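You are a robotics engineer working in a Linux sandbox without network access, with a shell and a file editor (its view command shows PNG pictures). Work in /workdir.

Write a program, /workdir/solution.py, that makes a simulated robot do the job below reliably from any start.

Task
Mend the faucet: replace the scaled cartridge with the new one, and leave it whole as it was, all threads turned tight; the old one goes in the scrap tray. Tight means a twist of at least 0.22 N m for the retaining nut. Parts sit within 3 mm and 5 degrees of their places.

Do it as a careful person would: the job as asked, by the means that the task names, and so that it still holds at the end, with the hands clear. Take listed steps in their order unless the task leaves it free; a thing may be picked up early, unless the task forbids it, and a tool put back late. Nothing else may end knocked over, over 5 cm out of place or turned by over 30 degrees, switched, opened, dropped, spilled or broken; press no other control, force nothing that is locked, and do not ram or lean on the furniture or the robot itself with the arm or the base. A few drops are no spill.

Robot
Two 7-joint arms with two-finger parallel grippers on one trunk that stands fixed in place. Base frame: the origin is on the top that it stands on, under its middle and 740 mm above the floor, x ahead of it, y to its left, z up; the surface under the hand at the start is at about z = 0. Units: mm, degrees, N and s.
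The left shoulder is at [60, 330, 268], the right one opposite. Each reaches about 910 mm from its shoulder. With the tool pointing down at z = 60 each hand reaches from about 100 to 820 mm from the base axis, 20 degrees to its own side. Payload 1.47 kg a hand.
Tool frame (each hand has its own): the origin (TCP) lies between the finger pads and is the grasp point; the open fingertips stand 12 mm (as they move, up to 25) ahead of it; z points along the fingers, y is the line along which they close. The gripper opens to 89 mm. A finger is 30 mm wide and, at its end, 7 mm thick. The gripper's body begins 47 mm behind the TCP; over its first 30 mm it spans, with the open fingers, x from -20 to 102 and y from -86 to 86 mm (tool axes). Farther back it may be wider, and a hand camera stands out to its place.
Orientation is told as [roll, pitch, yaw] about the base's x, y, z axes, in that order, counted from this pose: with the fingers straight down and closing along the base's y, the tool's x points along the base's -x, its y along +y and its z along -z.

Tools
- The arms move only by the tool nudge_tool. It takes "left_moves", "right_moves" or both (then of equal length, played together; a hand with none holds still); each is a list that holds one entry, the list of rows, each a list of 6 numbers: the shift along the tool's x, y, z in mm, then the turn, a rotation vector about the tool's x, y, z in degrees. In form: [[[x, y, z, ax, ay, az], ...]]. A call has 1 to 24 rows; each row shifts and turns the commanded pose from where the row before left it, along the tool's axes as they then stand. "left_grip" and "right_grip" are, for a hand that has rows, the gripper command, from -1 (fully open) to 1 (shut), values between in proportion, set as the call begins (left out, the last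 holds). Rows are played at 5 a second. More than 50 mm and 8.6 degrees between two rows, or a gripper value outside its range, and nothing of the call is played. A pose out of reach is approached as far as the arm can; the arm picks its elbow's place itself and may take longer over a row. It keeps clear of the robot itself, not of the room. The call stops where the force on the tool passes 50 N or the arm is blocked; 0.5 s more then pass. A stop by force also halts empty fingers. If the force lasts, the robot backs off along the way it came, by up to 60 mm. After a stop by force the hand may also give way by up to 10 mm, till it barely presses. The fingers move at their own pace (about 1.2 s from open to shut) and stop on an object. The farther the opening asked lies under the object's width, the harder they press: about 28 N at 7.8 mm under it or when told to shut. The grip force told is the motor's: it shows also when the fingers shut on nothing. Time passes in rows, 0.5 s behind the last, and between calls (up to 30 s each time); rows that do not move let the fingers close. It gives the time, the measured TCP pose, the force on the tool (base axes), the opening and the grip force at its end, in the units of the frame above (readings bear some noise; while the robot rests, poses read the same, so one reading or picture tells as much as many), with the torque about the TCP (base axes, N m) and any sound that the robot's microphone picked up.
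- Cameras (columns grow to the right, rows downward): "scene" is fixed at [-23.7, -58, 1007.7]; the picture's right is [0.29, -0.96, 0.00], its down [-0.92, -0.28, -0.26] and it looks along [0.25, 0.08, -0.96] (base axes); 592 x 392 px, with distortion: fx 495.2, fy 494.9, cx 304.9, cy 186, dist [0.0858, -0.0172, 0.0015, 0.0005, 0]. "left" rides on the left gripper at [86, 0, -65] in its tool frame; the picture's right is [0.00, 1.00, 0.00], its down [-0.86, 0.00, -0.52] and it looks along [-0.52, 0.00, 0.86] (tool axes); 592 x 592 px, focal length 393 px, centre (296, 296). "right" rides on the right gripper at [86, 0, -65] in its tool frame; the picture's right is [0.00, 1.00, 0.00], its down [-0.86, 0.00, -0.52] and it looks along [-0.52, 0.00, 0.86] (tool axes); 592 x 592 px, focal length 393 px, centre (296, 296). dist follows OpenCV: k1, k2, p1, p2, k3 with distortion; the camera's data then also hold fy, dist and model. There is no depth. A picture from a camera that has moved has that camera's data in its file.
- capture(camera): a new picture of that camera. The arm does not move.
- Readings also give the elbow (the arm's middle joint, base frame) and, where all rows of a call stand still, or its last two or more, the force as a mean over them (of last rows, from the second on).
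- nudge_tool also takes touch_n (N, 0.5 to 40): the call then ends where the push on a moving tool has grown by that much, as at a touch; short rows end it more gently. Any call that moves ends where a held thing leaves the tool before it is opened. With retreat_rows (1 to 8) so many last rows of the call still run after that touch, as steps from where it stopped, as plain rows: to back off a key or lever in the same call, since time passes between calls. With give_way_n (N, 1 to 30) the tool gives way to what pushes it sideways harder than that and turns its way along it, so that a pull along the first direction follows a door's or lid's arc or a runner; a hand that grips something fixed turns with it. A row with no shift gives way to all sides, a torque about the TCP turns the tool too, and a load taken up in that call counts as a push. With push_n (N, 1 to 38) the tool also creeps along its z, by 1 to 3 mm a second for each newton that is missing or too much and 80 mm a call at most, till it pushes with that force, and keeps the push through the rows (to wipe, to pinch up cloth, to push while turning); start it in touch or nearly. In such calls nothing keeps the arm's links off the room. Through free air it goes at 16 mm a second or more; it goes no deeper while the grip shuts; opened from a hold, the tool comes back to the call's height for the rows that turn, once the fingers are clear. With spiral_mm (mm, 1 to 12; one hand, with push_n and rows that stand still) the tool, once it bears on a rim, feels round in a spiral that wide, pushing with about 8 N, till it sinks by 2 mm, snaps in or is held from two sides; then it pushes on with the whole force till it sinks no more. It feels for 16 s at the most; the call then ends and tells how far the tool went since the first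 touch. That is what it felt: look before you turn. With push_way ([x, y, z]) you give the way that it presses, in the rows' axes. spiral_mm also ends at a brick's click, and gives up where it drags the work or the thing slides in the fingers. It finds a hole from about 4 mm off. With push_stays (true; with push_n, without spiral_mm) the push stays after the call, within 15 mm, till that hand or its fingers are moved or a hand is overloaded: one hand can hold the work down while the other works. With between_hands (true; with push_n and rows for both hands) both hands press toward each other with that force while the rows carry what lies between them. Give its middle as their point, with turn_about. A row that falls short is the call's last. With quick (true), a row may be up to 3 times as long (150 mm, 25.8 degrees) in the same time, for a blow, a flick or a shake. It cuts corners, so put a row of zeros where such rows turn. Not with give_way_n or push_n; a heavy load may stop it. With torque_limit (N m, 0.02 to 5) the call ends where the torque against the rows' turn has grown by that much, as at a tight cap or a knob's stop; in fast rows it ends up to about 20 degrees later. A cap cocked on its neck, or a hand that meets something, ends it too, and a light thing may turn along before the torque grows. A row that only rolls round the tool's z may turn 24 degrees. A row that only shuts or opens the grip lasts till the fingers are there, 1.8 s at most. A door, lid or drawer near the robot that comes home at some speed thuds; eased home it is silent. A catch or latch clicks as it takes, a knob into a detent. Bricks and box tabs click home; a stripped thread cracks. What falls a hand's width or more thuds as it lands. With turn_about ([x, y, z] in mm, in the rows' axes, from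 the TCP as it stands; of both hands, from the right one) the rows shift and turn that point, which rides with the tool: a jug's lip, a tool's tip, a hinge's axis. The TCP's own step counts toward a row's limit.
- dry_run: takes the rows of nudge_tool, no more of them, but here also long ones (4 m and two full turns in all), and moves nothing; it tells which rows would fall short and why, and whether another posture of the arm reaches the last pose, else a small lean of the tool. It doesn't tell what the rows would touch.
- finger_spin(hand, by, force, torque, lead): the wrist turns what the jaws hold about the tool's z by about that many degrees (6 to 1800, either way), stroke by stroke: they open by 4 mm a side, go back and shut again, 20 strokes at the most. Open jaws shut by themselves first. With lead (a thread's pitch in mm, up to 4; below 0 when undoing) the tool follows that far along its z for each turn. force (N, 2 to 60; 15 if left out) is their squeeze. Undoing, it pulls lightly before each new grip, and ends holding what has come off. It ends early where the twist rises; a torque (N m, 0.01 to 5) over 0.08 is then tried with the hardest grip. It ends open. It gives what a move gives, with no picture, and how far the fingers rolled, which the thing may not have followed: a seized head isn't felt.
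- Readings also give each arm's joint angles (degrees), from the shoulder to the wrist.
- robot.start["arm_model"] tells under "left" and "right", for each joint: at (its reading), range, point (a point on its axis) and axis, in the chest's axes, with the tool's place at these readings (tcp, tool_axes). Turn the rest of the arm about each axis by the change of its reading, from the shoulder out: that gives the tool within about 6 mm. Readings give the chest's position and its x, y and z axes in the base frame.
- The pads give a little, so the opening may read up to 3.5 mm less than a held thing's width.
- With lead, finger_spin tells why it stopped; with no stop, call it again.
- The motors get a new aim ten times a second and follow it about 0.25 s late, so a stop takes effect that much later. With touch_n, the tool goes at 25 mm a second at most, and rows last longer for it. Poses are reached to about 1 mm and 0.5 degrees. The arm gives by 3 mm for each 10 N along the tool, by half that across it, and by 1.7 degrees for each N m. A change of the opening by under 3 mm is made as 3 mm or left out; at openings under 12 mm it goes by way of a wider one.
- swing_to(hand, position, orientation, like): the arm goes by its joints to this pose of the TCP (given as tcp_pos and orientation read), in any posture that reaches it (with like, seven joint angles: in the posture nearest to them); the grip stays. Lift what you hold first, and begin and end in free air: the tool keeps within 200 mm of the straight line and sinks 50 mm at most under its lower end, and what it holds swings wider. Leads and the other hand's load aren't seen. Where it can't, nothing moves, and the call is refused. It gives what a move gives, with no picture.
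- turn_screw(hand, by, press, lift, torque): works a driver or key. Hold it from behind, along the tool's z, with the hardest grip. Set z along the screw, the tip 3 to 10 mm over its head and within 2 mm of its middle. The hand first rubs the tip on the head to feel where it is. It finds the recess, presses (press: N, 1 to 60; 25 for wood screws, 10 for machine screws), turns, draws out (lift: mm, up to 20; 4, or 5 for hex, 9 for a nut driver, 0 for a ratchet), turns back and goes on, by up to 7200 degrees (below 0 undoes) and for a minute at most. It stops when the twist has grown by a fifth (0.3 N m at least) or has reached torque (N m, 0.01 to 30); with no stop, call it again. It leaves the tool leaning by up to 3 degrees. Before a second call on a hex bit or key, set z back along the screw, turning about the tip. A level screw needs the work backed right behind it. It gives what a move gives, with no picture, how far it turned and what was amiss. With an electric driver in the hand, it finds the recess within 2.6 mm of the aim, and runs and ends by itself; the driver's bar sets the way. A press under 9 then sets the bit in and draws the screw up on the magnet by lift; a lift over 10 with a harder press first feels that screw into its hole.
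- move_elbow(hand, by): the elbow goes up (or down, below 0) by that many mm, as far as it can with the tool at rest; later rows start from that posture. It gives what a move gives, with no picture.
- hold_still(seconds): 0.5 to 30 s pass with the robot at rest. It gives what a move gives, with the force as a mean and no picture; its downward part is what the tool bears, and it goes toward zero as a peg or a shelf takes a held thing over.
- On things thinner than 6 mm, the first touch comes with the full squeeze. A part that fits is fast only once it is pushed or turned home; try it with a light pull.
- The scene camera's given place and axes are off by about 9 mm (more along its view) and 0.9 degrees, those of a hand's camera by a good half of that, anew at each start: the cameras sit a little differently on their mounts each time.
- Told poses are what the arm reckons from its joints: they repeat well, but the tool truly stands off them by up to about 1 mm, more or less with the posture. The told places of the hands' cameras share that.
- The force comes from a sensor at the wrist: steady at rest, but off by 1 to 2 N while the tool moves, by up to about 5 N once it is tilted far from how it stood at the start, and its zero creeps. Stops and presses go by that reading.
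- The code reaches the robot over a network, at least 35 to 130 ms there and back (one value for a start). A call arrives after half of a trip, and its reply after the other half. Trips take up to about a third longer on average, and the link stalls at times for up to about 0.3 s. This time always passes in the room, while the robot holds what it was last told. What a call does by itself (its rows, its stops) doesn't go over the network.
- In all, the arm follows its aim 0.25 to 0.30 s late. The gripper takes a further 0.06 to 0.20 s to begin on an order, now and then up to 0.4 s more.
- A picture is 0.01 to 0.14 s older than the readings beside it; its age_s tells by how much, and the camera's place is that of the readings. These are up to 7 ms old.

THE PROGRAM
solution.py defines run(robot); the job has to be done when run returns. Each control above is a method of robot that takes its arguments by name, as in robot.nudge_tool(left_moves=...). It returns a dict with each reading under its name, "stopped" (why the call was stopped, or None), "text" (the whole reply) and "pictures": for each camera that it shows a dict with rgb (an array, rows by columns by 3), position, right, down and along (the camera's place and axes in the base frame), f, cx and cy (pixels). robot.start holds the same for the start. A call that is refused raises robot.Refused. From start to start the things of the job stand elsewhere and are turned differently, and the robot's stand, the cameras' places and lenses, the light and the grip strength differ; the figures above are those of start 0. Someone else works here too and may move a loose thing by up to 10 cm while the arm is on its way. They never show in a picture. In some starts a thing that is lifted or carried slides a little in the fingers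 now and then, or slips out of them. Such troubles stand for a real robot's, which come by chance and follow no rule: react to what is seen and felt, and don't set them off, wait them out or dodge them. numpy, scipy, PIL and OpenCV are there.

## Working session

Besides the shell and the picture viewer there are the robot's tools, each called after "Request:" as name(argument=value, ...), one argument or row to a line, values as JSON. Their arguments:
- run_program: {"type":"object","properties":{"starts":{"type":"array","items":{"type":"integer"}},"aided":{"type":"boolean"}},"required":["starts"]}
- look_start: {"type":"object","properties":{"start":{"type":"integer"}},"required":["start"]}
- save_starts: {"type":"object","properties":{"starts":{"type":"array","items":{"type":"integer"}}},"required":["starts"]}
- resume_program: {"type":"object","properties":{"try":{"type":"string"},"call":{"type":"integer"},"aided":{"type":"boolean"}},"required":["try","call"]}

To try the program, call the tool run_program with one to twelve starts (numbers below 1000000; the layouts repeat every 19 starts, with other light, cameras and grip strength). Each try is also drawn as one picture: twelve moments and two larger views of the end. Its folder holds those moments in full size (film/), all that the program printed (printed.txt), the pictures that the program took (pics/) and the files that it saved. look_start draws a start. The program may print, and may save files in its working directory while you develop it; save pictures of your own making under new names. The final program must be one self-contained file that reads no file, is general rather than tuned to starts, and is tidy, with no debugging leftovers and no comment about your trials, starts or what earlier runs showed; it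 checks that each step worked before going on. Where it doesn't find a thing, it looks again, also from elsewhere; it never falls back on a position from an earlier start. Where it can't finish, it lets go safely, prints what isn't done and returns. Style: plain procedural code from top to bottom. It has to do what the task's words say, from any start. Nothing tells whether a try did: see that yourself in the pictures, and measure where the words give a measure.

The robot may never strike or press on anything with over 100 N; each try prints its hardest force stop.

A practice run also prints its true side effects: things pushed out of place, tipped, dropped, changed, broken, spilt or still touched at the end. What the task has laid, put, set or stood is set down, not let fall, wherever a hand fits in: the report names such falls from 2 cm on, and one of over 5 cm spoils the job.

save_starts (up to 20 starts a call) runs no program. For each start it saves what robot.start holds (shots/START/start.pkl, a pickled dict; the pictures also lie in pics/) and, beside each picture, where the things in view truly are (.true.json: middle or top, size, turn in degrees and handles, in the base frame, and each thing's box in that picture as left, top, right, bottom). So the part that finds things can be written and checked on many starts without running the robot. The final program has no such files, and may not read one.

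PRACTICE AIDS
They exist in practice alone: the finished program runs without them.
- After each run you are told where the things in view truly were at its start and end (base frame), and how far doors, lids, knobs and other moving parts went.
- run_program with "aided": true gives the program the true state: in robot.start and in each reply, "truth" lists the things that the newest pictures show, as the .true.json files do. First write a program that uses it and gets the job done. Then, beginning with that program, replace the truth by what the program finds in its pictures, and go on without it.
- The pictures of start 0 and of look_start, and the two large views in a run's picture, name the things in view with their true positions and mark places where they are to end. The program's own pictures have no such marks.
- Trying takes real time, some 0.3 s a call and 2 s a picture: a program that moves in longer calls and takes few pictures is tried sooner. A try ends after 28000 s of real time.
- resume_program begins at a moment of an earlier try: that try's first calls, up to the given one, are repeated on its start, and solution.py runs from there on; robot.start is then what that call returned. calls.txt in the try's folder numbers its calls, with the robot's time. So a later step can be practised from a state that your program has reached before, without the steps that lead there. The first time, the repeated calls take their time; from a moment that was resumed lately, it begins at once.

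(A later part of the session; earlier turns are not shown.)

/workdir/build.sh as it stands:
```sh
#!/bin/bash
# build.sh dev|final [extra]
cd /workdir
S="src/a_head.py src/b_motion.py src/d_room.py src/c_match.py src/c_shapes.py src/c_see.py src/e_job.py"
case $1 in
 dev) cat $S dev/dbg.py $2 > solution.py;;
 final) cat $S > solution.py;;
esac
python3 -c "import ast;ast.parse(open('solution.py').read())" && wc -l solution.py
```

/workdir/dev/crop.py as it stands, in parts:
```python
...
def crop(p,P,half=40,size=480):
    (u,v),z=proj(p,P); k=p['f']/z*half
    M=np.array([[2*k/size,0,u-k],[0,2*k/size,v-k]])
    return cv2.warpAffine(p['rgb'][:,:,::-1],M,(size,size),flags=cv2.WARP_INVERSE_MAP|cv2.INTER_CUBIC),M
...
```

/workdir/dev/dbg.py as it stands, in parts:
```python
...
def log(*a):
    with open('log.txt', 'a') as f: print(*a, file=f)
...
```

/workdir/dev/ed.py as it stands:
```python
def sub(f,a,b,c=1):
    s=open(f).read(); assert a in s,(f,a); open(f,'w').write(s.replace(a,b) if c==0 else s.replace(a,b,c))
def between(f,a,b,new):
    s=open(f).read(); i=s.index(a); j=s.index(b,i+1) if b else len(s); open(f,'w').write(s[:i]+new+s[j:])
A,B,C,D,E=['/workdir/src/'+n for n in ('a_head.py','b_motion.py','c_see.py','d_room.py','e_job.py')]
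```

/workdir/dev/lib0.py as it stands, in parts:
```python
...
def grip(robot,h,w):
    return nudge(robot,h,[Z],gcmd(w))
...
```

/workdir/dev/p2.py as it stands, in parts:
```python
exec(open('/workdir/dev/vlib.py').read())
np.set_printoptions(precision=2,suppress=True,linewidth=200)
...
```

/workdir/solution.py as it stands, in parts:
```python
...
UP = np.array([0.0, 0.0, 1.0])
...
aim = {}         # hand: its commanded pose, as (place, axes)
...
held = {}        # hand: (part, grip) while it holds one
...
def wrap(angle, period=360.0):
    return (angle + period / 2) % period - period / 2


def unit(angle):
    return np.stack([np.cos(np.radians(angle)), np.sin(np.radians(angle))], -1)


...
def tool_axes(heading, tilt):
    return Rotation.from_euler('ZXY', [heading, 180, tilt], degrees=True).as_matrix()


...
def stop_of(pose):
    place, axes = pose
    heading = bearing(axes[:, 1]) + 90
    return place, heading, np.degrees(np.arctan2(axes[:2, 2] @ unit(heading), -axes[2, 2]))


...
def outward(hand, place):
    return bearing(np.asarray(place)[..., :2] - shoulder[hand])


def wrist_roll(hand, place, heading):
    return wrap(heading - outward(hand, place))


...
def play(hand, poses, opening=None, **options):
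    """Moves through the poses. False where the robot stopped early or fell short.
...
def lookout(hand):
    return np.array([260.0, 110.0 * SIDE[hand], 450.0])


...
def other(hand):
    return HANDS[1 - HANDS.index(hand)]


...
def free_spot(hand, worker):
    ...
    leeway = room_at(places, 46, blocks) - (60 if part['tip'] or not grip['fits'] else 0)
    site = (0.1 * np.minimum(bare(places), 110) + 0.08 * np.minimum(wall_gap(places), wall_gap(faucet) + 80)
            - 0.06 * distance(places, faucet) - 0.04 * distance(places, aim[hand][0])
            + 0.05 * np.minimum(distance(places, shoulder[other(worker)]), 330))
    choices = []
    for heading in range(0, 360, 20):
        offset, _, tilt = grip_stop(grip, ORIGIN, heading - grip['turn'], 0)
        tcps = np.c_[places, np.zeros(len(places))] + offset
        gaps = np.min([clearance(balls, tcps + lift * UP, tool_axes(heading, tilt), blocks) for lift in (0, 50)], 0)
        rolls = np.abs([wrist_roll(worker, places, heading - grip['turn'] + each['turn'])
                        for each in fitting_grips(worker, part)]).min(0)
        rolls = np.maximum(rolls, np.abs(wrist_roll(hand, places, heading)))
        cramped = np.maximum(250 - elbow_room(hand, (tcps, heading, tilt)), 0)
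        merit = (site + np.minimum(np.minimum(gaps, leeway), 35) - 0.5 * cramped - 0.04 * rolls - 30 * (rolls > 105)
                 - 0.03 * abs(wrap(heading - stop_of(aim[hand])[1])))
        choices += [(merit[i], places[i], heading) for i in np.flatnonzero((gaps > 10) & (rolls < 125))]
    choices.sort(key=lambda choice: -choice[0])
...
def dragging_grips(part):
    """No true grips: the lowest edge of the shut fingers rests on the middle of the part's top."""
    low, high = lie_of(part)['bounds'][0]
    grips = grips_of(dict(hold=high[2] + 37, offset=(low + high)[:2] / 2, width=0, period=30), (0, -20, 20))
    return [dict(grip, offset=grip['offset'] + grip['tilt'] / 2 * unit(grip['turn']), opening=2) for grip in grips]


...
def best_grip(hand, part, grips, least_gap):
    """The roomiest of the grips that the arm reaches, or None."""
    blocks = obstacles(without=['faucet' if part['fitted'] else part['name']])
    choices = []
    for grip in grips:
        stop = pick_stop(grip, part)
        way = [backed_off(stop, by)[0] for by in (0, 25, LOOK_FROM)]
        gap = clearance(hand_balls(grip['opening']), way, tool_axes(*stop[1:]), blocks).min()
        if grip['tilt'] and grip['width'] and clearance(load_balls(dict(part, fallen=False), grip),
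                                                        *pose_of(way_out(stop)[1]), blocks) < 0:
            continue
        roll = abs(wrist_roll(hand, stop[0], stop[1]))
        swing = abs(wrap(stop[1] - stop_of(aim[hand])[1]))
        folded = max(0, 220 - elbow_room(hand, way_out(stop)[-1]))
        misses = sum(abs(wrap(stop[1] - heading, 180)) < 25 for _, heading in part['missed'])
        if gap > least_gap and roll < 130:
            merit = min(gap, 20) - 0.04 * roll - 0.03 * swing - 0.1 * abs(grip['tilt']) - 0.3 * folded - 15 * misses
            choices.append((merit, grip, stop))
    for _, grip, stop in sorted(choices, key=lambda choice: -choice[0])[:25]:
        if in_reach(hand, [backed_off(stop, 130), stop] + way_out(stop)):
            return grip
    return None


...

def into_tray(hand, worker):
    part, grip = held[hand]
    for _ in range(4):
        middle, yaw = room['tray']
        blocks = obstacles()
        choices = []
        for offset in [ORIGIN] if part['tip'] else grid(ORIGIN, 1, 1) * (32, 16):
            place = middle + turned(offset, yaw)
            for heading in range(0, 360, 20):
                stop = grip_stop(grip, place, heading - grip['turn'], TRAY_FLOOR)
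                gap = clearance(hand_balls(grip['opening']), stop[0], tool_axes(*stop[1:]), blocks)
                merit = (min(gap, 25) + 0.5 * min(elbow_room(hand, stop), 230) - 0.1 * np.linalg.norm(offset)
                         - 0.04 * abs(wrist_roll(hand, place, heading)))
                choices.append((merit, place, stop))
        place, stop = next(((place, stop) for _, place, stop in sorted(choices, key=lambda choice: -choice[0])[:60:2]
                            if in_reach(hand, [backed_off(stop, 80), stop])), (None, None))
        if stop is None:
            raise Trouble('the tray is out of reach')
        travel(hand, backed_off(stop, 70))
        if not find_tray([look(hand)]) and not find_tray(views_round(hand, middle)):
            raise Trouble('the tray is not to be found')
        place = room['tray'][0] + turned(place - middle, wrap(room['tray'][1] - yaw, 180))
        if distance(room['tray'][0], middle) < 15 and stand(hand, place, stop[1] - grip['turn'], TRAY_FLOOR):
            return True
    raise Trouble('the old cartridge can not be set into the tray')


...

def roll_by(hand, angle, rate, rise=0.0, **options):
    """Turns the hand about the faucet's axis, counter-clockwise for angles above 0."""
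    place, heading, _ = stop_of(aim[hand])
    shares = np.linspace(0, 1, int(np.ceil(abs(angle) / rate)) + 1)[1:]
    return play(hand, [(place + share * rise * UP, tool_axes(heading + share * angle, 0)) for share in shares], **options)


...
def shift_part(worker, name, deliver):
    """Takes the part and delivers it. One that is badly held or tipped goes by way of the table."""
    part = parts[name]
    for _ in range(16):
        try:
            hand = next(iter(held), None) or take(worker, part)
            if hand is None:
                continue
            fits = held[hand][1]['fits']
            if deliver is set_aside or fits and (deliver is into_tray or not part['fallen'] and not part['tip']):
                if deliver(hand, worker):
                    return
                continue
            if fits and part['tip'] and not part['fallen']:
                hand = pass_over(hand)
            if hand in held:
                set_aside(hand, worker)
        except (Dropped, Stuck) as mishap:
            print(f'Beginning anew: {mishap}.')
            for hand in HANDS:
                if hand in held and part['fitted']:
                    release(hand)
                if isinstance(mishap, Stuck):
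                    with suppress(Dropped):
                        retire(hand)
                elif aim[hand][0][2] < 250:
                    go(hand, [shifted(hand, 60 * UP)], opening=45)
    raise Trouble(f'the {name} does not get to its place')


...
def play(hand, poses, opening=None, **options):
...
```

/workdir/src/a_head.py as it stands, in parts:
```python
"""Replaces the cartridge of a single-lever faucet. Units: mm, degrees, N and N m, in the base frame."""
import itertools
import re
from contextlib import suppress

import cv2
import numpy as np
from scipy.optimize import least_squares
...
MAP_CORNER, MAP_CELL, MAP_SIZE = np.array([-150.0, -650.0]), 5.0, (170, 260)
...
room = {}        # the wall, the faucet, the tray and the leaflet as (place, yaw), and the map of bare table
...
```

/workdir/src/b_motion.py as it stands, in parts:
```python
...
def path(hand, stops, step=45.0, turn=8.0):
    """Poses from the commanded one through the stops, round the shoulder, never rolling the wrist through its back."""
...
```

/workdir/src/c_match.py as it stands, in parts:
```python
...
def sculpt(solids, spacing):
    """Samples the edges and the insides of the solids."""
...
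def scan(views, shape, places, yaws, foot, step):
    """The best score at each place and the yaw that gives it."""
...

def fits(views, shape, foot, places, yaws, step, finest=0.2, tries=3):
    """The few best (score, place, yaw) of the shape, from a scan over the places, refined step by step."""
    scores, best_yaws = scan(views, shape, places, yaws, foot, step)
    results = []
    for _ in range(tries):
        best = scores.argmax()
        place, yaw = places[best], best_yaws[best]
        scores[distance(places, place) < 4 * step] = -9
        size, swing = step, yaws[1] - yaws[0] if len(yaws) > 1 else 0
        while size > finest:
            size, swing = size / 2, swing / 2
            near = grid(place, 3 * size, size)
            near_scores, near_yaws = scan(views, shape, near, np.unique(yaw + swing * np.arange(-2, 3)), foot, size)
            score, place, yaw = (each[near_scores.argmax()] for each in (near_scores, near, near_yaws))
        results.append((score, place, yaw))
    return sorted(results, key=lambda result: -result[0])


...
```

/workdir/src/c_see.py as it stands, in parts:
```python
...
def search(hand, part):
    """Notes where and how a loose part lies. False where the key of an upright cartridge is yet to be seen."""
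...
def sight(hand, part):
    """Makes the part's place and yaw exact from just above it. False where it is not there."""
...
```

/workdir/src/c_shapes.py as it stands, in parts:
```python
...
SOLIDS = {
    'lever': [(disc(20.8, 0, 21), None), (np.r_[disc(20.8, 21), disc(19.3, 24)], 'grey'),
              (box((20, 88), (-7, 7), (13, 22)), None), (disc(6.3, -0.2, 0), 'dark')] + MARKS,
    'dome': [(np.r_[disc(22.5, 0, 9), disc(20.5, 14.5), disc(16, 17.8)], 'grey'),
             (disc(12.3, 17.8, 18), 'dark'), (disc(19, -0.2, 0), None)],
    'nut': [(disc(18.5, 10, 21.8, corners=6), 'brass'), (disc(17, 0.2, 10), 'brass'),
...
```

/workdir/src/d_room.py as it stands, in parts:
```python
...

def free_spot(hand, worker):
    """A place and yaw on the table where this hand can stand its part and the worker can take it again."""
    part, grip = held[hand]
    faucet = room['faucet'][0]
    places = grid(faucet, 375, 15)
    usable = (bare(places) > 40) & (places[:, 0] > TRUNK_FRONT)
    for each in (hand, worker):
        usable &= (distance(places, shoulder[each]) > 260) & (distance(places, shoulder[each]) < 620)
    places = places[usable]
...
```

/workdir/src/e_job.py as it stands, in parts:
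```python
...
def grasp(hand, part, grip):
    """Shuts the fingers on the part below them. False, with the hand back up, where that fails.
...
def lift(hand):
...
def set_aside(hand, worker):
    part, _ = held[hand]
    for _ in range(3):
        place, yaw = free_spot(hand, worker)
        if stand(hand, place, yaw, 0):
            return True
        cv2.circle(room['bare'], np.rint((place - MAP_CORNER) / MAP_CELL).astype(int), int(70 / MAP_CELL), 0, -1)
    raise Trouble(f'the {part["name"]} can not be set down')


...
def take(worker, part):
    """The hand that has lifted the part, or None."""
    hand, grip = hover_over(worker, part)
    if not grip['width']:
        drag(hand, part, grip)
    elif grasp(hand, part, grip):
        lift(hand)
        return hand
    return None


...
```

```bash
cd /workdir; cat > /tmp/e1.py <<'EOF'
import sys; sys.path.insert(0,'/workdir/dev')
from ed import *
sub(D,'''def free_spot(hand, worker):''','''def rule_out(place):
    """Keeps later parts away from a spot that has proved bad."""
    cv2.circle(room['bare'], np.rint((place - MAP_CORNER) / MAP_CELL).astype(int), int(70 / MAP_CELL), 0, -1)


def free_spot(hand, worker):''')
sub(E,'''        cv2.circle(room['bare'], np.rint((place - MAP_CORNER) / MAP_CELL).astype(int), int(70 / MAP_CELL), 0, -1)
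''','''        rule_out(place)
''')
sub(E,'''    elif grasp(hand, part, grip):
        lift(hand)
''','''    elif grasp(hand, part, grip):
        if not grip['fits']:
            rule_out(part['place'])
        lift(hand)
''')
EOF
python3 /tmp/e1.py; python3 - <<'EOF'
import cv2, numpy as np
b=5.0*cv2.distanceTransform(np.ones((260,170),np.uint8),cv2.DIST_L2,5)
print(b.dtype)
cv2.circle(b, np.rint((np.array([67.,-125])-np.array([-150.,-650]))/5).astype(int), 14, 0, -1); print((b==0).sum(), cv2.__version__)
EOF
grep -h "squeeze" runs/046_start153/log.txt | sed -E 's/.*t[0-9]+ (\S+) .* (ff \S+ w \S+).*(\{.*\})/\1 \2 \3/' | sort | uniq | head -30; grep -A12 "TUMBLE nut" runs/046_start153/log.txt | cut -c1-220; grep -A8 "TUMBLE dome" runs/046_start191/log.txt | cut -c1-220
```

```text
float32
613 4.12.0
grasp/squeeze/set_jaws ff 27.6 w 31.9 {'grip': 0.62}
grasp/squeeze/set_jaws ff 27.6 w 8.7 {'grip': 1.0}
grasp/squeeze/set_jaws ff 28.0 w 45.6 {'grip': 0.32}
grasp/squeeze/set_jaws ff 28.0 w 46.0 {'grip': 0.32}
grasp/squeeze/set_jaws ff 28.1 w 31.9 {'grip': 0.62}
grasp/squeeze/set_jaws ff 28.1 w 41.6 {'grip': 0.4}
grasp/squeeze/set_jaws ff 28.1 w 46.4 {'grip': 0.32}
grasp/squeeze/set_jaws ff 28.1 w 8.7 {'grip': 1.0}
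grasp/squeeze/set_jaws ff 28.2 w 31.9 {'grip': 0.62}
grasp/squeeze/set_jaws ff 28.2 w 41.6 {'grip': 0.4}
regrip_nut/squeeze/set_jaws ff 26.9 w 31.9 {'grip': 0.62}
regrip_nut/squeeze/set_jaws ff 27.1 w 31.9 {'grip': 0.62}
regrip_nut/squeeze/set_jaws ff 27.8 w 31.9 {'grip': 0.62}
regrip_nut/squeeze/set_jaws ff 27.9 w 31.9 {'grip': 0.62}
regrip_nut/squeeze/set_jaws ff 28.0 w 31.9 {'grip': 0.62}
regrip_nut/squeeze/set_jaws ff 28.1 w 31.9 {'grip': 0.62}
regrip_nut/squeeze/set_jaws ff 28.2 w 31.9 {'grip': 0.62}
regrip_nut/squeeze/set_jaws ff 28.3 w 31.9 {'grip': 0.62}
regrip_nut/squeeze/set_jaws ff 28.4 w 31.9 {'grip': 0.62}
   ## TUMBLE nut ['set_aside', 'stand', 'travel'] [296. 140.  71.]
173 t310 set_aside/stand/travel l [306.9, 145.2, 58.0] o [0.0, -0.1, -179.5] F [0.1, 0.4, 0.2] Tz 0.03 ff 0.1 w 46.4 q [-5, -14, 45, 160, 20, 31, 22] eg 642 {'grip': -0.04}
174 t311  l [307.1, 145.5, 118.7] o [0.0, 0.1, -179.5] F [0.1, 0.0, 0.5] Tz 0.01 ff 0.1 w 46.4 q [0, -27, 39, 157, 23, 46, 19] eg 707 {'grip': -0.01}
177 t313 search/views_round/travel l [374.2, 146.3, 210.6] o [0.0, -0.1, -179.9] F [0.3, 0.5, 0.5] Tz 0.0 ff 0.0 w 88.3 q [-8, -23, 35, 138, 15, 62, 17] eg 682 {'grip': -1.0}
178    snap 17 views_round [('cartridge', [18.0, 143.0], 0.0, 105.0, 0), ('retaining nut', [302.0, 144.0], 0.0, -91.0, 0), ('dome cover', [309.0, 236.0], 0.0, -107.0, 0), ('faucet lever', [90.0, -144.0], 0.0, -80.0, 0), 
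181 t318 search/views_round/travel l [306.9, 212.7, 210.3] o [-0.1, 0.1, -89.7] F [0.1, 0.4, 0.2] Tz 0.0 ff 0.1 w 88.3 q [-21, -51, 38, 152, 30, 74, 86] eg 787 {'grip': -1.0}
182    snap 18 views_round [('cartridge', [18.0, 143.0], 0.0, 105.0, 0), ('retaining nut', [302.0, 144.0], 0.0, -91.0, 0), ('dome cover', [309.0, 236.0], 0.0, -107.0, 0), ('faucet lever', [90.0, -144.0], 0.0, -80.0, 0), 
185 t324 search/views_round/travel l [307.3, 87.3, 210.0] o [-0.1, -0.3, 104.4] F [0.1, 0.8, 0.3] Tz 0.01 ff 0.1 w 88.3 q [16, -25, 25, 142, 11, 61, -41] eg 692 {'grip': -1.0}
186 t325 search/views_round/travel l [307.4, 76.1, 210.4] o [-0.2, -0.2, 90.2] F [0.0, 0.3, 0.0] Tz 0.01 ff 0.0 w 88.3 q [19, -23, 24, 140, 10, 61, -52] eg 682 {'grip': -1.0}
187    snap 19 views_round [('cartridge', [18.0, 143.0], 0.0, 105.0, 0), ('retaining nut', [302.0, 144.0], 0.0, -91.0, 0), ('dome cover', [309.0, 236.0], 0.0, -107.0, 0), ('faucet lever', [90.0, -144.0], 0.0, -80.0, 0), 
   ## matches nut 3 [(0.71, [301, 144], 0, 0, 0)] cpu 3.4
   ## search True [('nut', [300.6, 144.0], 0, 0.0, 0)]   cpu 4.0
190 t333 take/hover_over/travel l [300.7, 144.4, 86.3] o [0.1, 0.0, -179.7] F [0.1, 0.0, 0.5] Tz 0.01 ff 0.0 w 53.6 q [3, -21, 37, 160, 20, 38, 22] eg 676 {'grip': -0.19}
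   ## TUMBLE dome ['shift_part', 'into_faucet', 'travel'] [231. 141. 165.]
442 t718 into_faucet/travel l [212.8, 113.2, 167.6] o [-0.2, 0.1, 168.4] F [-0.2, 0.2, 0.1] Tz 0.0 ff 0.0 w 59.5 q [25, -43, 28, 159, 21, 61, 24] eg 768 {'grip': -0.33}
443 t719  l [212.9, 113.6, 228.1] o [0.0, 0.2, 168.4] F [0.3, 0.3, -0.4] Tz 0.01 ff 0.0 w 44.9 q [24, -47, 24, 152, 18, 73, 25] eg 781 {'grip': -0.01}
446 t722 take/hover_over/travel l [203.3, 100.3, 163.5] o [-0.1, -0.2, 129.6] F [-0.4, 0.0, -0.1] Tz 0.01 ff 0.0 w 66.6 q [35, -39, 22, 159, 16, 58, -5] eg 738 {'grip': -0.49}
   ## sight True [('dome', [202.5, 100.2], 290, 88.0, 0)]   cpu 0.0
447 t723 take/grasp/settle l [203.3, 100.2, 152.4] o [-0.1, -0.2, 129.6] F [-0.3, 0.5, 0.1] Tz 0.0 ff 0.1 w 66.6 q [35, -38, 22, 160, 16, 56, -5] eg 734 
448 t725 grasp/ease_to/glide l [203.3, 99.6, 113.3] o [-0.1, -0.2, 129.6] F [-0.2, 0.4, 0.1] Tz 0.01 ff 0.0 w 66.6 q [35, -32, 24, 164, 17, 47, -5] eg 714 {'touch_n': 8}
449 t727 grasp/squeeze/set_jaws l [203.2, 99.5, 113.8] o [0.0, -0.2, 129.4] F [-0.2, 0.7, 0.5] Tz -0.01 ff 15.7 w 32.3 q [35, -32, 24, 164, 17, 47, -6] eg 714 {'grip': 0.32}
450 t729 take/grasp/set_jaws l [203.2, 99.5, 113.8] o [0.0, -0.2, 129.9] F [0.1, 0.5, -0.1] Tz 0.0 ff 0.1 w 66.0 q [35, -32, 24, 164, 17, 47, -5] eg 714 {'grip': -0.49}<stdin>:2: RuntimeWarning: overflow encountered in multiply
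```

```bash
cd /workdir; ./build.sh final; awk 'length>120{print FILENAME": "FNR": "length": "$0}' src/*.py; python3 - <<'EOF'
import ast, collections, builtins
src=open('solution.py').read(); t=ast.parse(src)
top=set()
for n in t.body:
    if isinstance(n,(ast.FunctionDef,ast.ClassDef)): top.add(n.name)
    elif isinstance(n,ast.Assign):
        for x in n.targets:
            for y in ast.walk(x):
                if isinstance(y,ast.Name): top.add(y.id)
    elif isinstance(n,(ast.Import,ast.ImportFrom)):
        for a in n.names: top.add((a.asname or a.name))
loads=collections.Counter(n.id for n in ast.walk(t) if isinstance(n,ast.Name) and isinstance(n.ctx,ast.Load))
print('unused top',[n for n in top if not loads[n]])
for f in ast.walk(t):
    if isinstance(f,ast.FunctionDef):
        st={n.id for n in ast.walk(f) if isinstance(n,ast.Name) and isinstance(n.ctx,ast.Store)}|{a.arg for a in f.args.args}
        ld={n.id for n in ast.walk(f) if isinstance(n,ast.Name) and isinstance(n.ctx,ast.Load)}
        if st-ld-{'_'}: print(f.name,'unused',st-ld-{'_'})
        if st&top-{'robot'}: print(f.name,'shadows',st&top)
        if st&set(dir(builtins))-{'_'}: print(f.name,'shadows builtin',st&set(dir(builtins)))
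EOF
```

```text
1621 solution.py
src/c_see.py: 213: 123:     score, yaw = max(np.ravel(scan([view], SHAPES['key'], part['place'][None], range(0, 360, 3), part['foot'], 1)).tolist()
src/c_shapes.py: 27: 122: SHAPES = {name: sculpt(solids, {'faucet': 16, 'tray': 10, 'leaflet': 16}.get(name, 3)) for name, solids in SOLIDS.items()}
src/d_room.py: 28: 124:         blocks += [(place + out * unit(yaw), yaw, 14, 0, 11, 40 + 0.23 * out, 72 + 0.23 * out) for out in (35, 60, 85, 112)]
src/d_room.py: 109: 121:     return [[stop]] + [[(via, outward(hand, via) + wrist_roll(hand, *end[:2]), end[2]) for end in (start, stop)] + [stop]
src/e_job.py: 67: 126:         options += [(hand, grips, least_gap) for grips, least_gap in ((shifting, 7), (shifting, 0), (dragging_grips(part), 0))
src/e_job.py: 163: 122:     """Lowers the held part till the table or the tray bears it. False, with it back up, where it meets something else."""
src/e_job.py: 289: 122:     return play(hand, [(place + share * rise * UP, tool_axes(heading + share * angle, 0)) for share in shares], **options)
unused top ['run']
free_spot shadows {'lift'}
fits shadows {'swing'}
best_grip shadows {'swing'}
into_tray unused {'worker'}
roll_by shadows {'rate'}
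shift_part shadows {'fits'}
```

```bash
cd /workdir; cat > /tmp/e2.py <<'EOF'
import sys; sys.path.insert(0,'/workdir/dev')
from ed import *
M='/workdir/src/c_match.py'; S='/workdir/src/c_shapes.py'
sub(C,'''    score, yaw = max(np.ravel(scan([view], SHAPES['key'], part['place'][None], range(0, 360, 3), part['foot'], 1)).tolist()
                     for view in views)
''','''    scans = [scan([view], SHAPES['key'], part['place'][None], range(0, 360, 3), part['foot'], 1) for view in views]
    score, yaw = max(np.ravel(each).tolist() for each in scans)
''')
sub(S,'''SHAPES = {name: sculpt(solids, {'faucet': 16, 'tray': 10, 'leaflet': 16}.get(name, 3)) for name, solids in SOLIDS.items()}
''','''SPACING = {'faucet': 16, 'tray': 10, 'leaflet': 16}
SHAPES = {name: sculpt(solids, SPACING.get(name, 3)) for name, solids in SOLIDS.items()}
''')
sub(D,'''        blocks += [(place + out * unit(yaw), yaw, 14, 0, 11, 40 + 0.23 * out, 72 + 0.23 * out) for out in (35, 60, 85, 112)]
''','''        for out in (35, 60, 85, 112):
            blocks.append((place + out * unit(yaw), yaw, 14, 0, 11, 40 + 0.23 * out, 72 + 0.23 * out))
''')
sub(D,'''    return [[stop]] + [[(via, outward(hand, via) + wrist_roll(hand, *end[:2]), end[2]) for end in (start, stop)] + [stop]
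                       for via in (middle, start[0], stop[0], lookout(hand))]
''','''    turns = [[(via, outward(hand, via) + wrist_roll(hand, *end[:2]), end[2]) for end in (start, stop)]
             for via in (middle, start[0], stop[0], lookout(hand))]
    return [turn + [stop] for turn in [[]] + turns]
''')
sub(D,'''tcps + lift * UP, tool_axes(heading, tilt), blocks) for lift in (0, 50)], 0)''','''tcps + rise * UP, tool_axes(heading, tilt), blocks) for rise in (0, 50)], 0)''')
sub(E,'''        options += [(hand, grips, least_gap) for grips, least_gap in ((shifting, 7), (shifting, 0), (dragging_grips(part), 0))
                    for hand in (worker, other(worker))]
''','''        for grips, least_gap in ((shifting, 7), (shifting, 0), (dragging_grips(part), 0)):
            options += [(hand, grips, least_gap) for hand in (worker, other(worker))]
''')
sub(E,'''"""Lowers the held part till the table or the tray bears it. False, with it back up, where it meets something else."""''',
 '''"""Lowers the held part onto the table or the tray. False, with it back up, where it meets something else."""''')
sub(E,'''def roll_by(hand, angle, rate, rise=0.0, **options):''','''def roll_by(hand, angle, step, rise=0.0, **options):''')
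sub(E,'''    shares = np.linspace(0, 1, int(np.ceil(abs(angle) / rate)) + 1)[1:]
    return play(hand, [(place + share * rise * UP, tool_axes(heading + share * angle, 0)) for share in shares], **options)
''','''    shares = np.linspace(0, 1, int(np.ceil(abs(angle) / step)) + 1)[1:]
    poses = [(place + share * rise * UP, tool_axes(heading + share * angle, 0)) for share in shares]
    return play(hand, poses, **options)
''')
sub(E,'''        swing = abs(wrap(stop[1] - stop_of(aim[hand])[1]))''','''        turn = abs(wrap(stop[1] - stop_of(aim[hand])[1]))''')
sub(E,'''0.03 * swing - 0.1''','''0.03 * turn - 0.1''')
sub(E,'''            fits = held[hand][1]['fits']
            if deliver is set_aside or fits and (deliver is into_tray or not part['fallen'] and not part['tip']):''','''            fitting = held[hand][1]['fits']
            if deliver is set_aside or fitting and (deliver is into_tray or not part['fallen'] and not part['tip']):''')
sub(E,'''            if fits and part['tip'] and not part['fallen']:''','''            if fitting and part['tip'] and not part['fallen']:''')
sub(E,'''def into_tray(hand, worker):''','''def into_tray(hand, _worker):''')
s=open(M).read()
i=s.index('def fits('); s=s[:i]+s[i:].replace('swing','turn'); open(M,'w').write(s)
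EOF
python3 /tmp/e2.py; ./build.sh final; awk 'length>120{print FILENAME": "FNR": "length": "$0}' src/*.py; grep -n "def fits" -A18 src/c_match.py; grep -n '#' solution.py
```

```text
1625 solution.py
156:def fits(views, shape, foot, places, yaws, step, finest=0.2, tries=3):
157-    """The few best (score, place, yaw) of the shape, from a scan over the places, refined step by step."""
158-    scores, best_yaws = scan(views, shape, places, yaws, foot, step)
159-    results = []
160-    for _ in range(tries):
161-        best = scores.argmax()
162-        place, yaw = places[best], best_yaws[best]
163-        scores[distance(places, place) < 4 * step] = -9
164-        size, turn = step, yaws[1] - yaws[0] if len(yaws) > 1 else 0
165-        while size > finest:
166-            size, turn = size / 2, turn / 2
167-            near = grid(place, 3 * size, size)
168-            near_scores, near_yaws = scan(views, shape, near, np.unique(yaw + turn * np.arange(-2, 3)), foot, size)
169-            score, place, yaw = (each[near_scores.argmax()] for each in (near_scores, near, near_yaws))
170-        results.append((score, place, yaw))
171-    return sorted(results, key=lambda result: -result[0])
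172-
173-
174-def fit(*arguments, **options):
23:ASKEW = 25.0  # how much lower a part may hang that was taken as it had fallen
24:MID_VIEW = np.array([-68.0, 0.0, 190.0])  # a point in the middle of a hand camera's picture, in tool axes
25:OVERVIEWS = [(-90, 0, 90), (-45, 45)]  # the wrist's rolls in the first look round and in the second
29:# seat: height of the part's foot in the whole faucet. hold: height of the TCP over that foot in the grip.
30:# period: the angle from one heading of the hand to the next at which the jaws meet the part squarely.
37:NECK = dict(hold=63, width=22.0, period=15, offset=ORIGIN)  # the other grip on an upright cartridge
38:HUB = [dict(hold=27, width=41.6, period=180, offset=ORIGIN),  # the other grip on a lever that lies upside down
39:       dict(hold=38, width=24.0, period=180, offset=ORIGIN)]  # and on one that lies on its side
41:# The ways in which a part may lie tipped over. angles: its roll, pitch and yaw from upright.
42:# pinch: the point of the part over which the hand then takes it. hold: as above, over the table.
54:# The joint angles near which a hand gives a part and the other one waits to take it, how firmly each is kept to,
55:# and where they meet. The taker keeps its elbow upright, since it may stand by the wall.
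62:reading = {}     # the newest readings
63:aim = {}         # hand: its commanded pose, as (place, axes)
64:arms = {}        # hand: the model of its arm
65:shoulder = {}    # hand: x and y of its shoulder
66:rest_side = {}   # hand: the direction from its shoulder in which it waits
67:mounting = {}    # hand: the shift and the turn of its camera from where it is told to sit
68:held = {}        # hand: (part, grip) while it holds one
69:heard = set()    # the sounds since it was last cleared
70:room = {}        # the wall, the faucet, the tray and the leaflet as (place, yaw), and the map of bare table
71:first_views = {}  # the overviews' feature maps from before the work
72:parts = {}       # name: kind, place, yaw, the height of the foot, and tip, its index in LIES
109:# ---------------------------------------------------------------- moving a hand
110:# A stop is (place, heading, tilt): the heading is the side on which the hand's camera stands,
111:# and the tilt leans the fingers from straight down toward that side.
367:# ---------------------------------------------------------------- keeping clear of things
368:# A block is an upright prism: (middle, yaw, half length, half width, rounding, bottom, top).
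608:# ---------------------------------------------------------------- matching shapes to pictures
609:# A shape is a list of convex solids, each given as (corners, colour). It is matched by the
610:# direction of its visible edges and by the colour within its solids.
783:# ---------------------------------------------------------------- what the things look like
835:# ---------------------------------------------------------------- finding things
1107:# ---------------------------------------------------------------- taking and setting down
1317:# ---------------------------------------------------------------- righting a tipped part
1387:# ---------------------------------------------------------------- work at the faucet
```

```bash
cd /workdir; cat > /tmp/e3.py <<'EOF'
import sys; sys.path.insert(0,'/workdir/dev')
from ed import *
sub(A,'''"""Replaces the cartridge of a single-lever faucet. Units: mm, degrees, N and N m, in the base frame."""
''','''"""Replaces the cartridge of a single-lever faucet. Units: mm, degrees, N and N m, in the base frame.

The hand cameras find the things by matching their shapes. One hand then takes the faucet apart, stands the parts on
bare table and builds it up again round the new cartridge; each step is checked by the grip's width, by force or by
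sight. A part that is moved, dropped or tipped over is sought anew, and the other hand helps where it has to.
"""
''')
EOF
python3 /tmp/e3.py; ./build.sh final; cp -r src dev/bak/src_047
```

```text
1630 solution.py
```

Request:
run_program(
  starts=[200,201,202,203,204,205,206,207,208,209],
)

```text
start 200: the program ran to its end; ended at 643 s after 415 calls; force stops 0; side effects: none; picture: runs/047_start200/film.png
truly, at the start (base frame, mm): cartridge middle [235.0, -342.0, 37.0], turned -104.0 degrees; dome cover middle [285.0, -210.0, 97.0], turned -25.0 degrees; faucet lever middle [315.0, -224.0, 119.0], turned -25.0 degrees; faucet scrap top [425.0, -464.0, 4.0], turned -58.0 degrees; leaflet middle [454.0, -28.0, 133.0], turned -37.0 degrees; scrap tray middle [425.0, -464.0, 13.0], turned -58.0 degrees
truly, at the end (base frame, mm): dome cover middle [285.0, -210.0, 97.0], turned -19.0 degrees; faucet lever middle [315.0, -224.0, 119.0], turned -25.0 degrees; scaled cartridge middle [426.0, -461.0, 41.0], turned -109.0 degrees; faucet scrap top [425.0, -464.0, 4.0], turned -58.0 degrees
The nut is turned with 0.41 N m.
The faucet is mended.

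start 201: the program ran to its end; ended at 741 s after 480 calls; force stops 0; side effects: none; picture: runs/047_start201/film.png
truly, at the start (base frame, mm): cartridge middle [79.0, 70.0, 37.0], turned 79.0 degrees; dome cover middle [214.0, -139.0, 97.0], turned -25.0 degrees; faucet lever middle [245.0, -153.0, 119.0], turned -25.0 degrees; faucet scrap top [397.0, -349.0, 4.0], turned -18.0 degrees; leaflet middle [367.0, 31.0, 133.0], turned -44.0 degrees
truly, at the end (base frame, mm): cartridge middle [214.0, -139.0, 83.0], turned -23.0 degrees; dome cover middle [214.0, -139.0, 97.0], turned -25.0 degrees; faucet lever middle [245.0, -153.0, 119.0], turned -25.0 degrees; scaled cartridge middle [397.0, -348.0, 41.0], turned -90.0 degrees; faucet scrap top [397.0, -349.0, 4.0], turned -18.0 degrees
Beginning anew: the nut slipped from the fingers.
The nut is turned with 0.38 N m.
The faucet is mended.

start 202: the program ran to its end; ended at 634 s after 423 calls; force stops 0; side effects: none; picture: runs/047_start202/film.png
truly, at the start (base frame, mm): cartridge middle [234.0, 259.0, 37.0], turned 58.0 degrees; dome cover middle [203.0, 100.0, 97.0], turned -70.0 degrees; faucet lever middle [214.0, 68.0, 119.0], turned -70.0 degrees; faucet scrap top [222.0, -186.0, 4.0], turned -121.0 degrees; leaflet middle [552.0, 48.0, 133.0], turned -86.0 degrees; scrap tray middle [222.0, -186.0, 13.0], turned -121.0 degrees
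truly, at the end (base frame, mm): dome cover middle [203.0, 100.0, 97.0], turned -70.0 degrees; faucet lever middle [214.0, 68.0, 119.0], turned -70.0 degrees; scaled cartridge middle [220.0, -185.0, 41.0], turned -80.0 degrees; faucet scrap top [222.0, -186.0, 4.0], turned -121.0 degrees
The nut is turned with 0.42 N m.
The faucet is mended.

start 203: the program ran to its end; ended at 526 s after 362 calls; force stops 0; side effects: none; picture: runs/047_start203/film.png
truly, at the start (base frame, mm): cartridge middle [186.0, 151.0, 37.0], turned -98.0 degrees; dome cover middle [253.0, -50.0, 97.0], turned -70.0 degrees; faucet lever middle [264.0, -82.0, 119.0], turned -70.0 degrees; faucet scrap top [290.0, -281.0, 4.0], turned -76.0 degrees; leaflet middle [544.0, -121.0, 133.0], turned -75.0 degrees; scrap tray middle [290.0, -281.0, 13.0], turned -76.0 degrees
truly, at the end (base frame, mm): cartridge middle [253.0, -49.0, 83.0], turned -70.0 degrees; dome cover middle [253.0, -50.0, 97.0], turned -70.0 degrees; faucet lever middle [264.0, -82.0, 119.0], turned -70.0 degrees; scaled cartridge middle [293.0, -280.0, 41.0], turned -160.0 degrees; faucet scrap top [290.0, -281.0, 4.0], turned -76.0 degrees
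The nut is turned with 0.38 N m.
The faucet is mended.

start 204: the program ran to its end; ended at 605 s after 405 calls; force stops 0; side effects: none; picture: runs/047_start204/film.png
truly, at the start (base frame, mm): cartridge middle [134.0, -95.0, 37.0], turned 156.0 degrees; dome cover middle [285.0, -210.0, 97.0], turned -25.0 degrees; faucet lever middle [315.0, -224.0, 119.0], turned -25.0 degrees; faucet scrap top [466.0, -390.0, 4.0], turned -68.0 degrees; leaflet middle [423.0, -35.0, 133.0], turned -38.0 degrees; scrap tray middle [466.0, -390.0, 13.0], turned -68.0 degrees
truly, at the end (base frame, mm): cartridge middle [284.0, -209.0, 83.0], turned -25.0 degrees; dome cover middle [285.0, -210.0, 97.0], turned -25.0 degrees; faucet lever middle [315.0, -224.0, 119.0], turned -25.0 degrees; scaled cartridge middle [467.0, -388.0, 41.0], turned 0.0 degrees; faucet scrap top [466.0, -390.0, 4.0], turned -68.0 degrees
The nut is turned with 0.36 N m.
The faucet is mended.

start 205: the program ran to its end; ended at 745 s after 478 calls; force stops 0; side effects: none; picture: runs/047_start205/film.png
truly, at the start (base frame, mm): cartridge middle [95.0, 72.0, 37.0], turned -107.0 degrees; dome cover middle [214.0, -139.0, 97.0], turned -25.0 degrees; faucet lever middle [245.0, -153.0, 119.0], turned -25.0 degrees; faucet scrap top [333.0, -399.0, 4.0], turned -58.0 degrees; leaflet middle [379.0, 9.0, 133.0], turned -45.0 degrees; scrap tray middle [333.0, -399.0, 13.0], turned -58.0 degrees
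truly, at the end (base frame, mm): cartridge middle [212.0, -138.0, 83.0], turned -25.0 degrees; dome cover middle [214.0, -139.0, 97.0], turned -26.0 degrees; faucet lever middle [244.0, -154.0, 119.0], turned -26.0 degrees; scaled cartridge middle [332.0, -398.0, 41.0], turned -110.0 degrees
Beginning anew: the nut slipped from the fingers.
The nut is turned with 0.36 N m.
The faucet is mended.

start 206: the program ran to its end; ended at 722 s after 453 calls; force stops 0; side effects: none; picture: runs/047_start206/film.png
truly, at the start (base frame, mm): cartridge middle [256.0, 271.0, 37.0], turned -66.0 degrees; dome cover middle [253.0, 0.0, 97.0], turned -70.0 degrees; faucet lever middle [264.0, -32.0, 119.0], turned -70.0 degrees; faucet scrap top [261.0, -285.0, 4.0], turned -77.0 degrees; leaflet middle [577.0, 42.0, 133.0], turned -78.0 degrees; scrap tray middle [261.0, -285.0, 13.0], turned -77.0 degrees
truly, at the end (base frame, mm): dome cover middle [253.0, 0.0, 97.0], turned -69.0 degrees; faucet lever middle [265.0, -31.0, 119.0], turned -68.0 degrees; scaled cartridge middle [262.0, -285.0, 41.0], turned -80.0 degrees; faucet scrap top [261.0, -285.0, 4.0], turned -77.0 degrees
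The nut is turned with 0.38 N m.
The faucet is mended.

start 207: the program ran to its end; ended at 763 s after 435 calls; force stops 0; side effects: none; picture: runs/047_start207/film.png
truly, at the start (base frame, mm): cartridge middle [162.0, -2.0, 37.0], turned -174.0 degrees; dome cover middle [214.0, -139.0, 97.0], turned -25.0 degrees; faucet lever middle [245.0, -153.0, 119.0], turned -25.0 degrees; faucet scrap top [344.0, -264.0, 4.0], turned -37.0 degrees; leaflet middle [471.0, -52.0, 133.0], turned -37.0 degrees; scrap tray middle [344.0, -264.0, 13.0], turned -37.0 degrees
truly, at the end (base frame, mm): cartridge middle [214.0, -139.0, 83.0], turned -25.0 degrees; dome cover middle [214.0, -139.0, 97.0], turned -25.0 degrees; faucet lever middle [244.0, -154.0, 119.0], turned -26.0 degrees; scaled cartridge middle [347.0, -263.0, 41.0], turned -110.0 degrees; faucet scrap top [344.0, -264.0, 4.0], turned -37.0 degrees
The nut is turned with 0.37 N m.
Beginning anew: the lever slipped from the fingers.
The faucet is mended.

start 208: the program ran to its end; ended at 801 s after 479 calls; force stops 0; side effects: none; picture: runs/047_start208/film.png
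truly, at the start (base frame, mm): cartridge middle [85.0, 23.0, 37.0], turned -175.0 degrees; dome cover middle [253.0, 0.0, 97.0], turned -70.0 degrees; faucet lever middle [264.0, -32.0, 119.0], turned -70.0 degrees; faucet scrap top [267.0, -197.0, 4.0], turned -106.0 degrees; leaflet middle [537.0, -70.0, 133.0], turned -99.0 degrees; scrap tray middle [267.0, -197.0, 13.0], turned -106.0 degrees
truly, at the end (base frame, mm): dome cover middle [253.0, 0.0, 97.0], turned -70.0 degrees; faucet lever middle [263.0, -32.0, 119.0], turned -72.0 degrees; scaled cartridge middle [268.0, -195.0, 41.0], turned -60.0 degrees; faucet scrap top [267.0, -197.0, 4.0], turned -106.0 degrees
The nut is turned with 0.43 N m.
The faucet is mended.

start 209: the program ran to its end; ended at 702 s after 472 calls; force stops 0; side effects: none; picture: runs/047_start209/film.png
truly, at the start (base frame, mm): cartridge middle [229.0, 243.0, 37.0], turned -45.0 degrees; dome cover middle [203.0, 0.0, 97.0], turned -70.0 degrees; faucet lever middle [214.0, -32.0, 119.0], turned -70.0 degrees; faucet scrap top [253.0, -255.0, 4.0], turned -70.0 degrees; leaflet middle [531.0, 85.0, 133.0], turned -87.0 degrees; scrap tray middle [253.0, -255.0, 13.0], turned -70.0 degrees
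truly, at the end (base frame, mm): dome cover middle [203.0, 0.0, 97.0], turned -69.0 degrees; faucet lever middle [215.0, -31.0, 119.0], turned -69.0 degrees; scaled cartridge middle [254.0, -254.0, 41.0], turned -85.0 degrees; faucet scrap top [253.0, -255.0, 4.0], turned -70.0 degrees
The nut is turned with 0.51 N m.
The faucet is mended.
```

```bash
cd /workdir; ls runs/047_start201 runs/047_start201/film; cat runs/047_start201/printed.txt; python3 - <<'EOF'
from PIL import Image
W=Image.new('RGB',(1600,4*330),'white')
for i,s in enumerate(range(200,210)):
    im=Image.open(f'runs/047_start{s}/film.png').crop((18,600,622,1000)).resize((500,330))
    W.paste(im,((i%3)*520,(i//3)*330))
W.save('/tmp/ends.png')
EOF
```

```text
runs/047_start201:
calls.txt
film
film.png
pics
printed.txt
solution.py

runs/047_start201/film:
00_0s.png
01_22s.png
02_62s.png
03_93s.png
04_135s.png
05_172s.png
06_242s.png
07_304s.png
08_424s.png
09_523s.png
10_682s.png
11_741s.png
Beginning anew: the nut slipped from the fingers.
The nut is turned with 0.38 N m.
The faucet is mended.
```

View /tmp/ends.png

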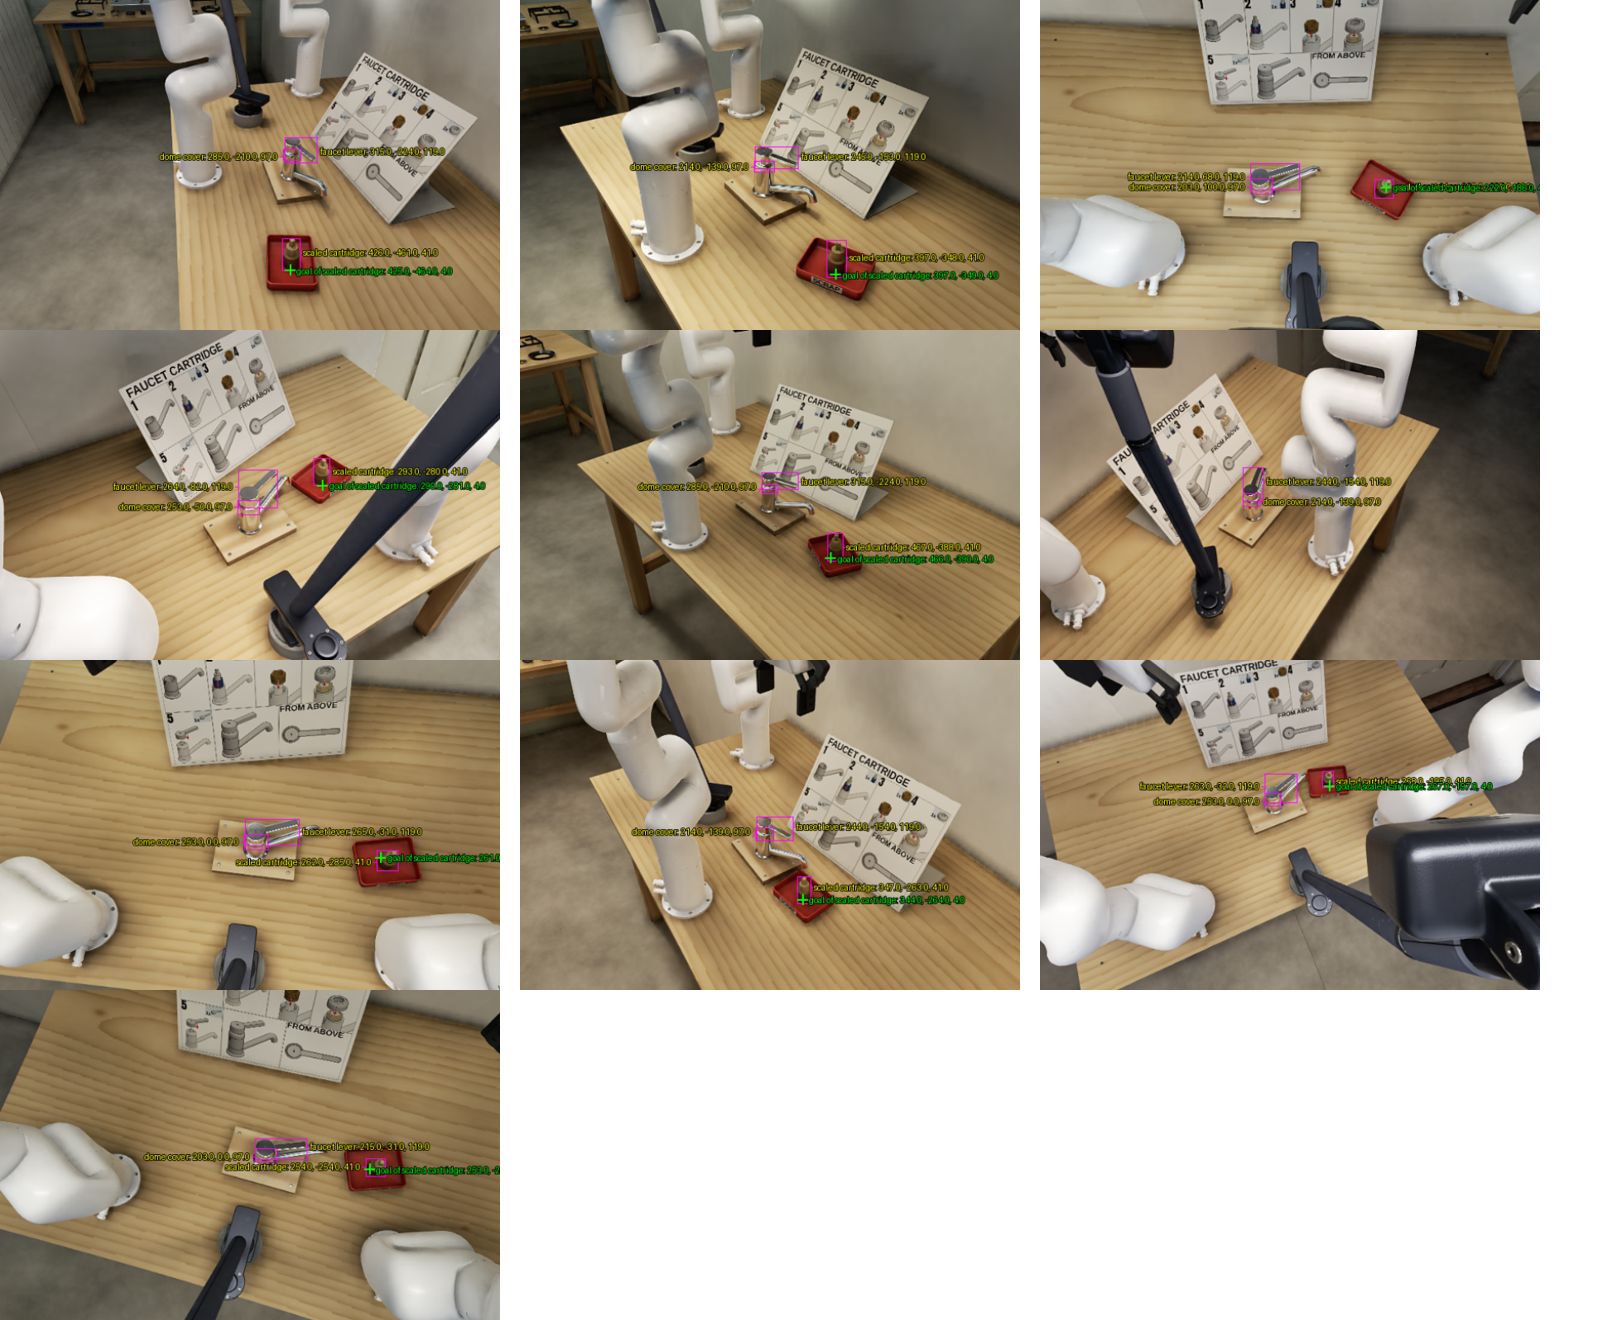

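```bash
cd /workdir; cat > /tmp/dome.py <<'EOF'
import glob,re,ast
rows=[]
for d in sorted(glob.glob('runs/04[3-6]_start*')+glob.glob('runs/03*_start*')):
    try: L=open(d+'/log.txt').read().split('\n')
    except: continue
    ev=[]
    for i,l in enumerate(L):
        if '## grasp True' in l and "('dome'" in l:
            m=re.search(r'o \[(\S+), (\S+), (\S+)\].* w (\S+) q',L[i-1]); y=re.search(r"\], (-?\d+), (\S+), (\d)\)",l)
            # width after lift
            m2=None
            for k in L[i+1:i+12]:
                mm=re.search(r'o \[(\S+), (\S+), (\S+)\].* w (\S+) q',k)
                if mm and float(mm[4])<48: m2=mm
            if m: ev.append((float(m[3]),float(m[4]),float(m2[4]) if m2 else 0,int(y[1]),float(y[2])))
    tr=[]
    for l in L:
        for m in re.finditer(r"\('dome cover', \[.*?\], (\S+), (\S+), (\S+)\)",l):
            if not tr or tr[-1]!=(m[1],m[2]): tr.append((m[1],m[2]))
    if len(ev)==2 and tr: print(d[5:], ev, tr)
EOF
python3 /tmp/dome.py | cut -c1-220 | tail -45
```

```text
032_start159 [(-124.3, 46.8, 46.8, 336, 88.0), (-99.3, 46.4, 45.6, 0, 0.0)] [('0.0', '-1.0'), ('88.0', '-33.0')]
033_start156 [(-129.6, 45.1, 45.1, 290, 88.0), (-159.6, 46.8, 22.7, -120, 0.0)] [('0.0', '-120.0'), ('88.0', '-70.0')]
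033_start161 [(-144.5, 45.5, 45.5, 335, 88.0), (-179.9, 46.8, 23.1, -40, 0.0)] [('0.0', '-40.0'), ('88.0', '-25.0')]
033_start165 [(-109.4, 46.9, 46.9, 290, 88.0), (-99.7, 46.9, 22.9, -60, 0.0)] [('0.0', '-61.0'), ('0.0', '-60.0'), ('88.0', '-70.0')]
035_start168 [(109.6, 45.1, 45.1, 290, 88.0), (-179.8, 46.8, 22.9, 20, 0.0)] [('0.0', '20.0'), ('88.0', '-70.0')]
036_start161 [(-144.4, 45.5, 45.5, 335, 88.0), (160.4, 45.2, 22.9, 280, 0.0)] [('88.0', '-25.0'), ('0.0', '-80.0'), ('88.0', '-25.0')]
038_start154 [(-155.0, 46.8, 46.4, 245, 19.0), (-139.6, 46.8, 46.8, -120, 0.0)] [('18.0', '9.0'), ('0.0', '-2.0')]
038_start166 [(-164.6, 46.7, 46.7, 335, 88.0), (160.6, 45.6, 22.8, 280, 0.0)] [('0.0', '-80.0'), ('88.0', '-25.0')]
038_start169 [(-144.7, 45.4, 45.4, 335, 88.0), (160.1, 45.4, 23.0, 280, 0.0)] [('0.0', '-80.0'), ('88.0', '-25.0')]
043_start172 [(109.5, 45.3, 45.3, 290, 88.0), (160.1, 45.3, 22.8, 280, 0.0)] [('0.0', '-80.0'), ('88.0', '-70.0')]
043_start174 [(-144.8, 45.1, 45.1, 335, 88.0), (-139.6, 45.1, 22.7, -20, 0.0)] [('0.0', '-20.0'), ('88.0', '-25.0')]
044_start181 [(-145.1, 45.2, 45.2, 335, 88.0), (-179.7, 45.2, 23.2, 240, 0.0)] [('0.0', '-120.0'), ('88.0', '-24.0')]
044_start182 [(-144.4, 45.1, 45.1, 336, 88.0), (160.2, 45.1, 23.5, 280, 0.0)] [('0.0', '-80.0'), ('88.0', '-24.0')]
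044_start185 [(-164.7, 46.7, 46.7, 335, 88.0), (160.3, 45.1, 23.2, 280, 0.0)] [('0.0', '-80.0'), ('88.0', '-25.0')]
044_start186 [(-144.6, 45.1, 45.1, 335, 88.0), (-180.0, 45.1, 22.7, -60, 0.0)] [('0.0', '-60.0'), ('88.0', '-25.0')]
044_start187 [(109.7, 45.2, 45.2, 290, 88.0), (-179.4, 46.7, 23.6, 20, 0.0)] [('0.0', '20.0'), ('88.0', '-69.0')]
044_start188 [(-144.7, 45.1, 45.1, 335, 88.0), (159.9, 45.1, 23.7, 280, 0.0)] [('0.0', '-80.0'), ('88.0', '-25.0')]
046_start190 [(109.6, 45.2, 45.2, 290, 88.0), (140.5, 46.8, 22.8, 280, 0.0)] [('0.0', '-80.0'), ('88.0', '-69.0')]
046_start192 [(165.1, 46.7, 46.7, 245, 88.0), (-179.7, 46.7, 22.4, -100, 0.0)] [('88.0', '-115.0'), ('0.0', '-100.0'), ('88.0', '-115.0')]
```

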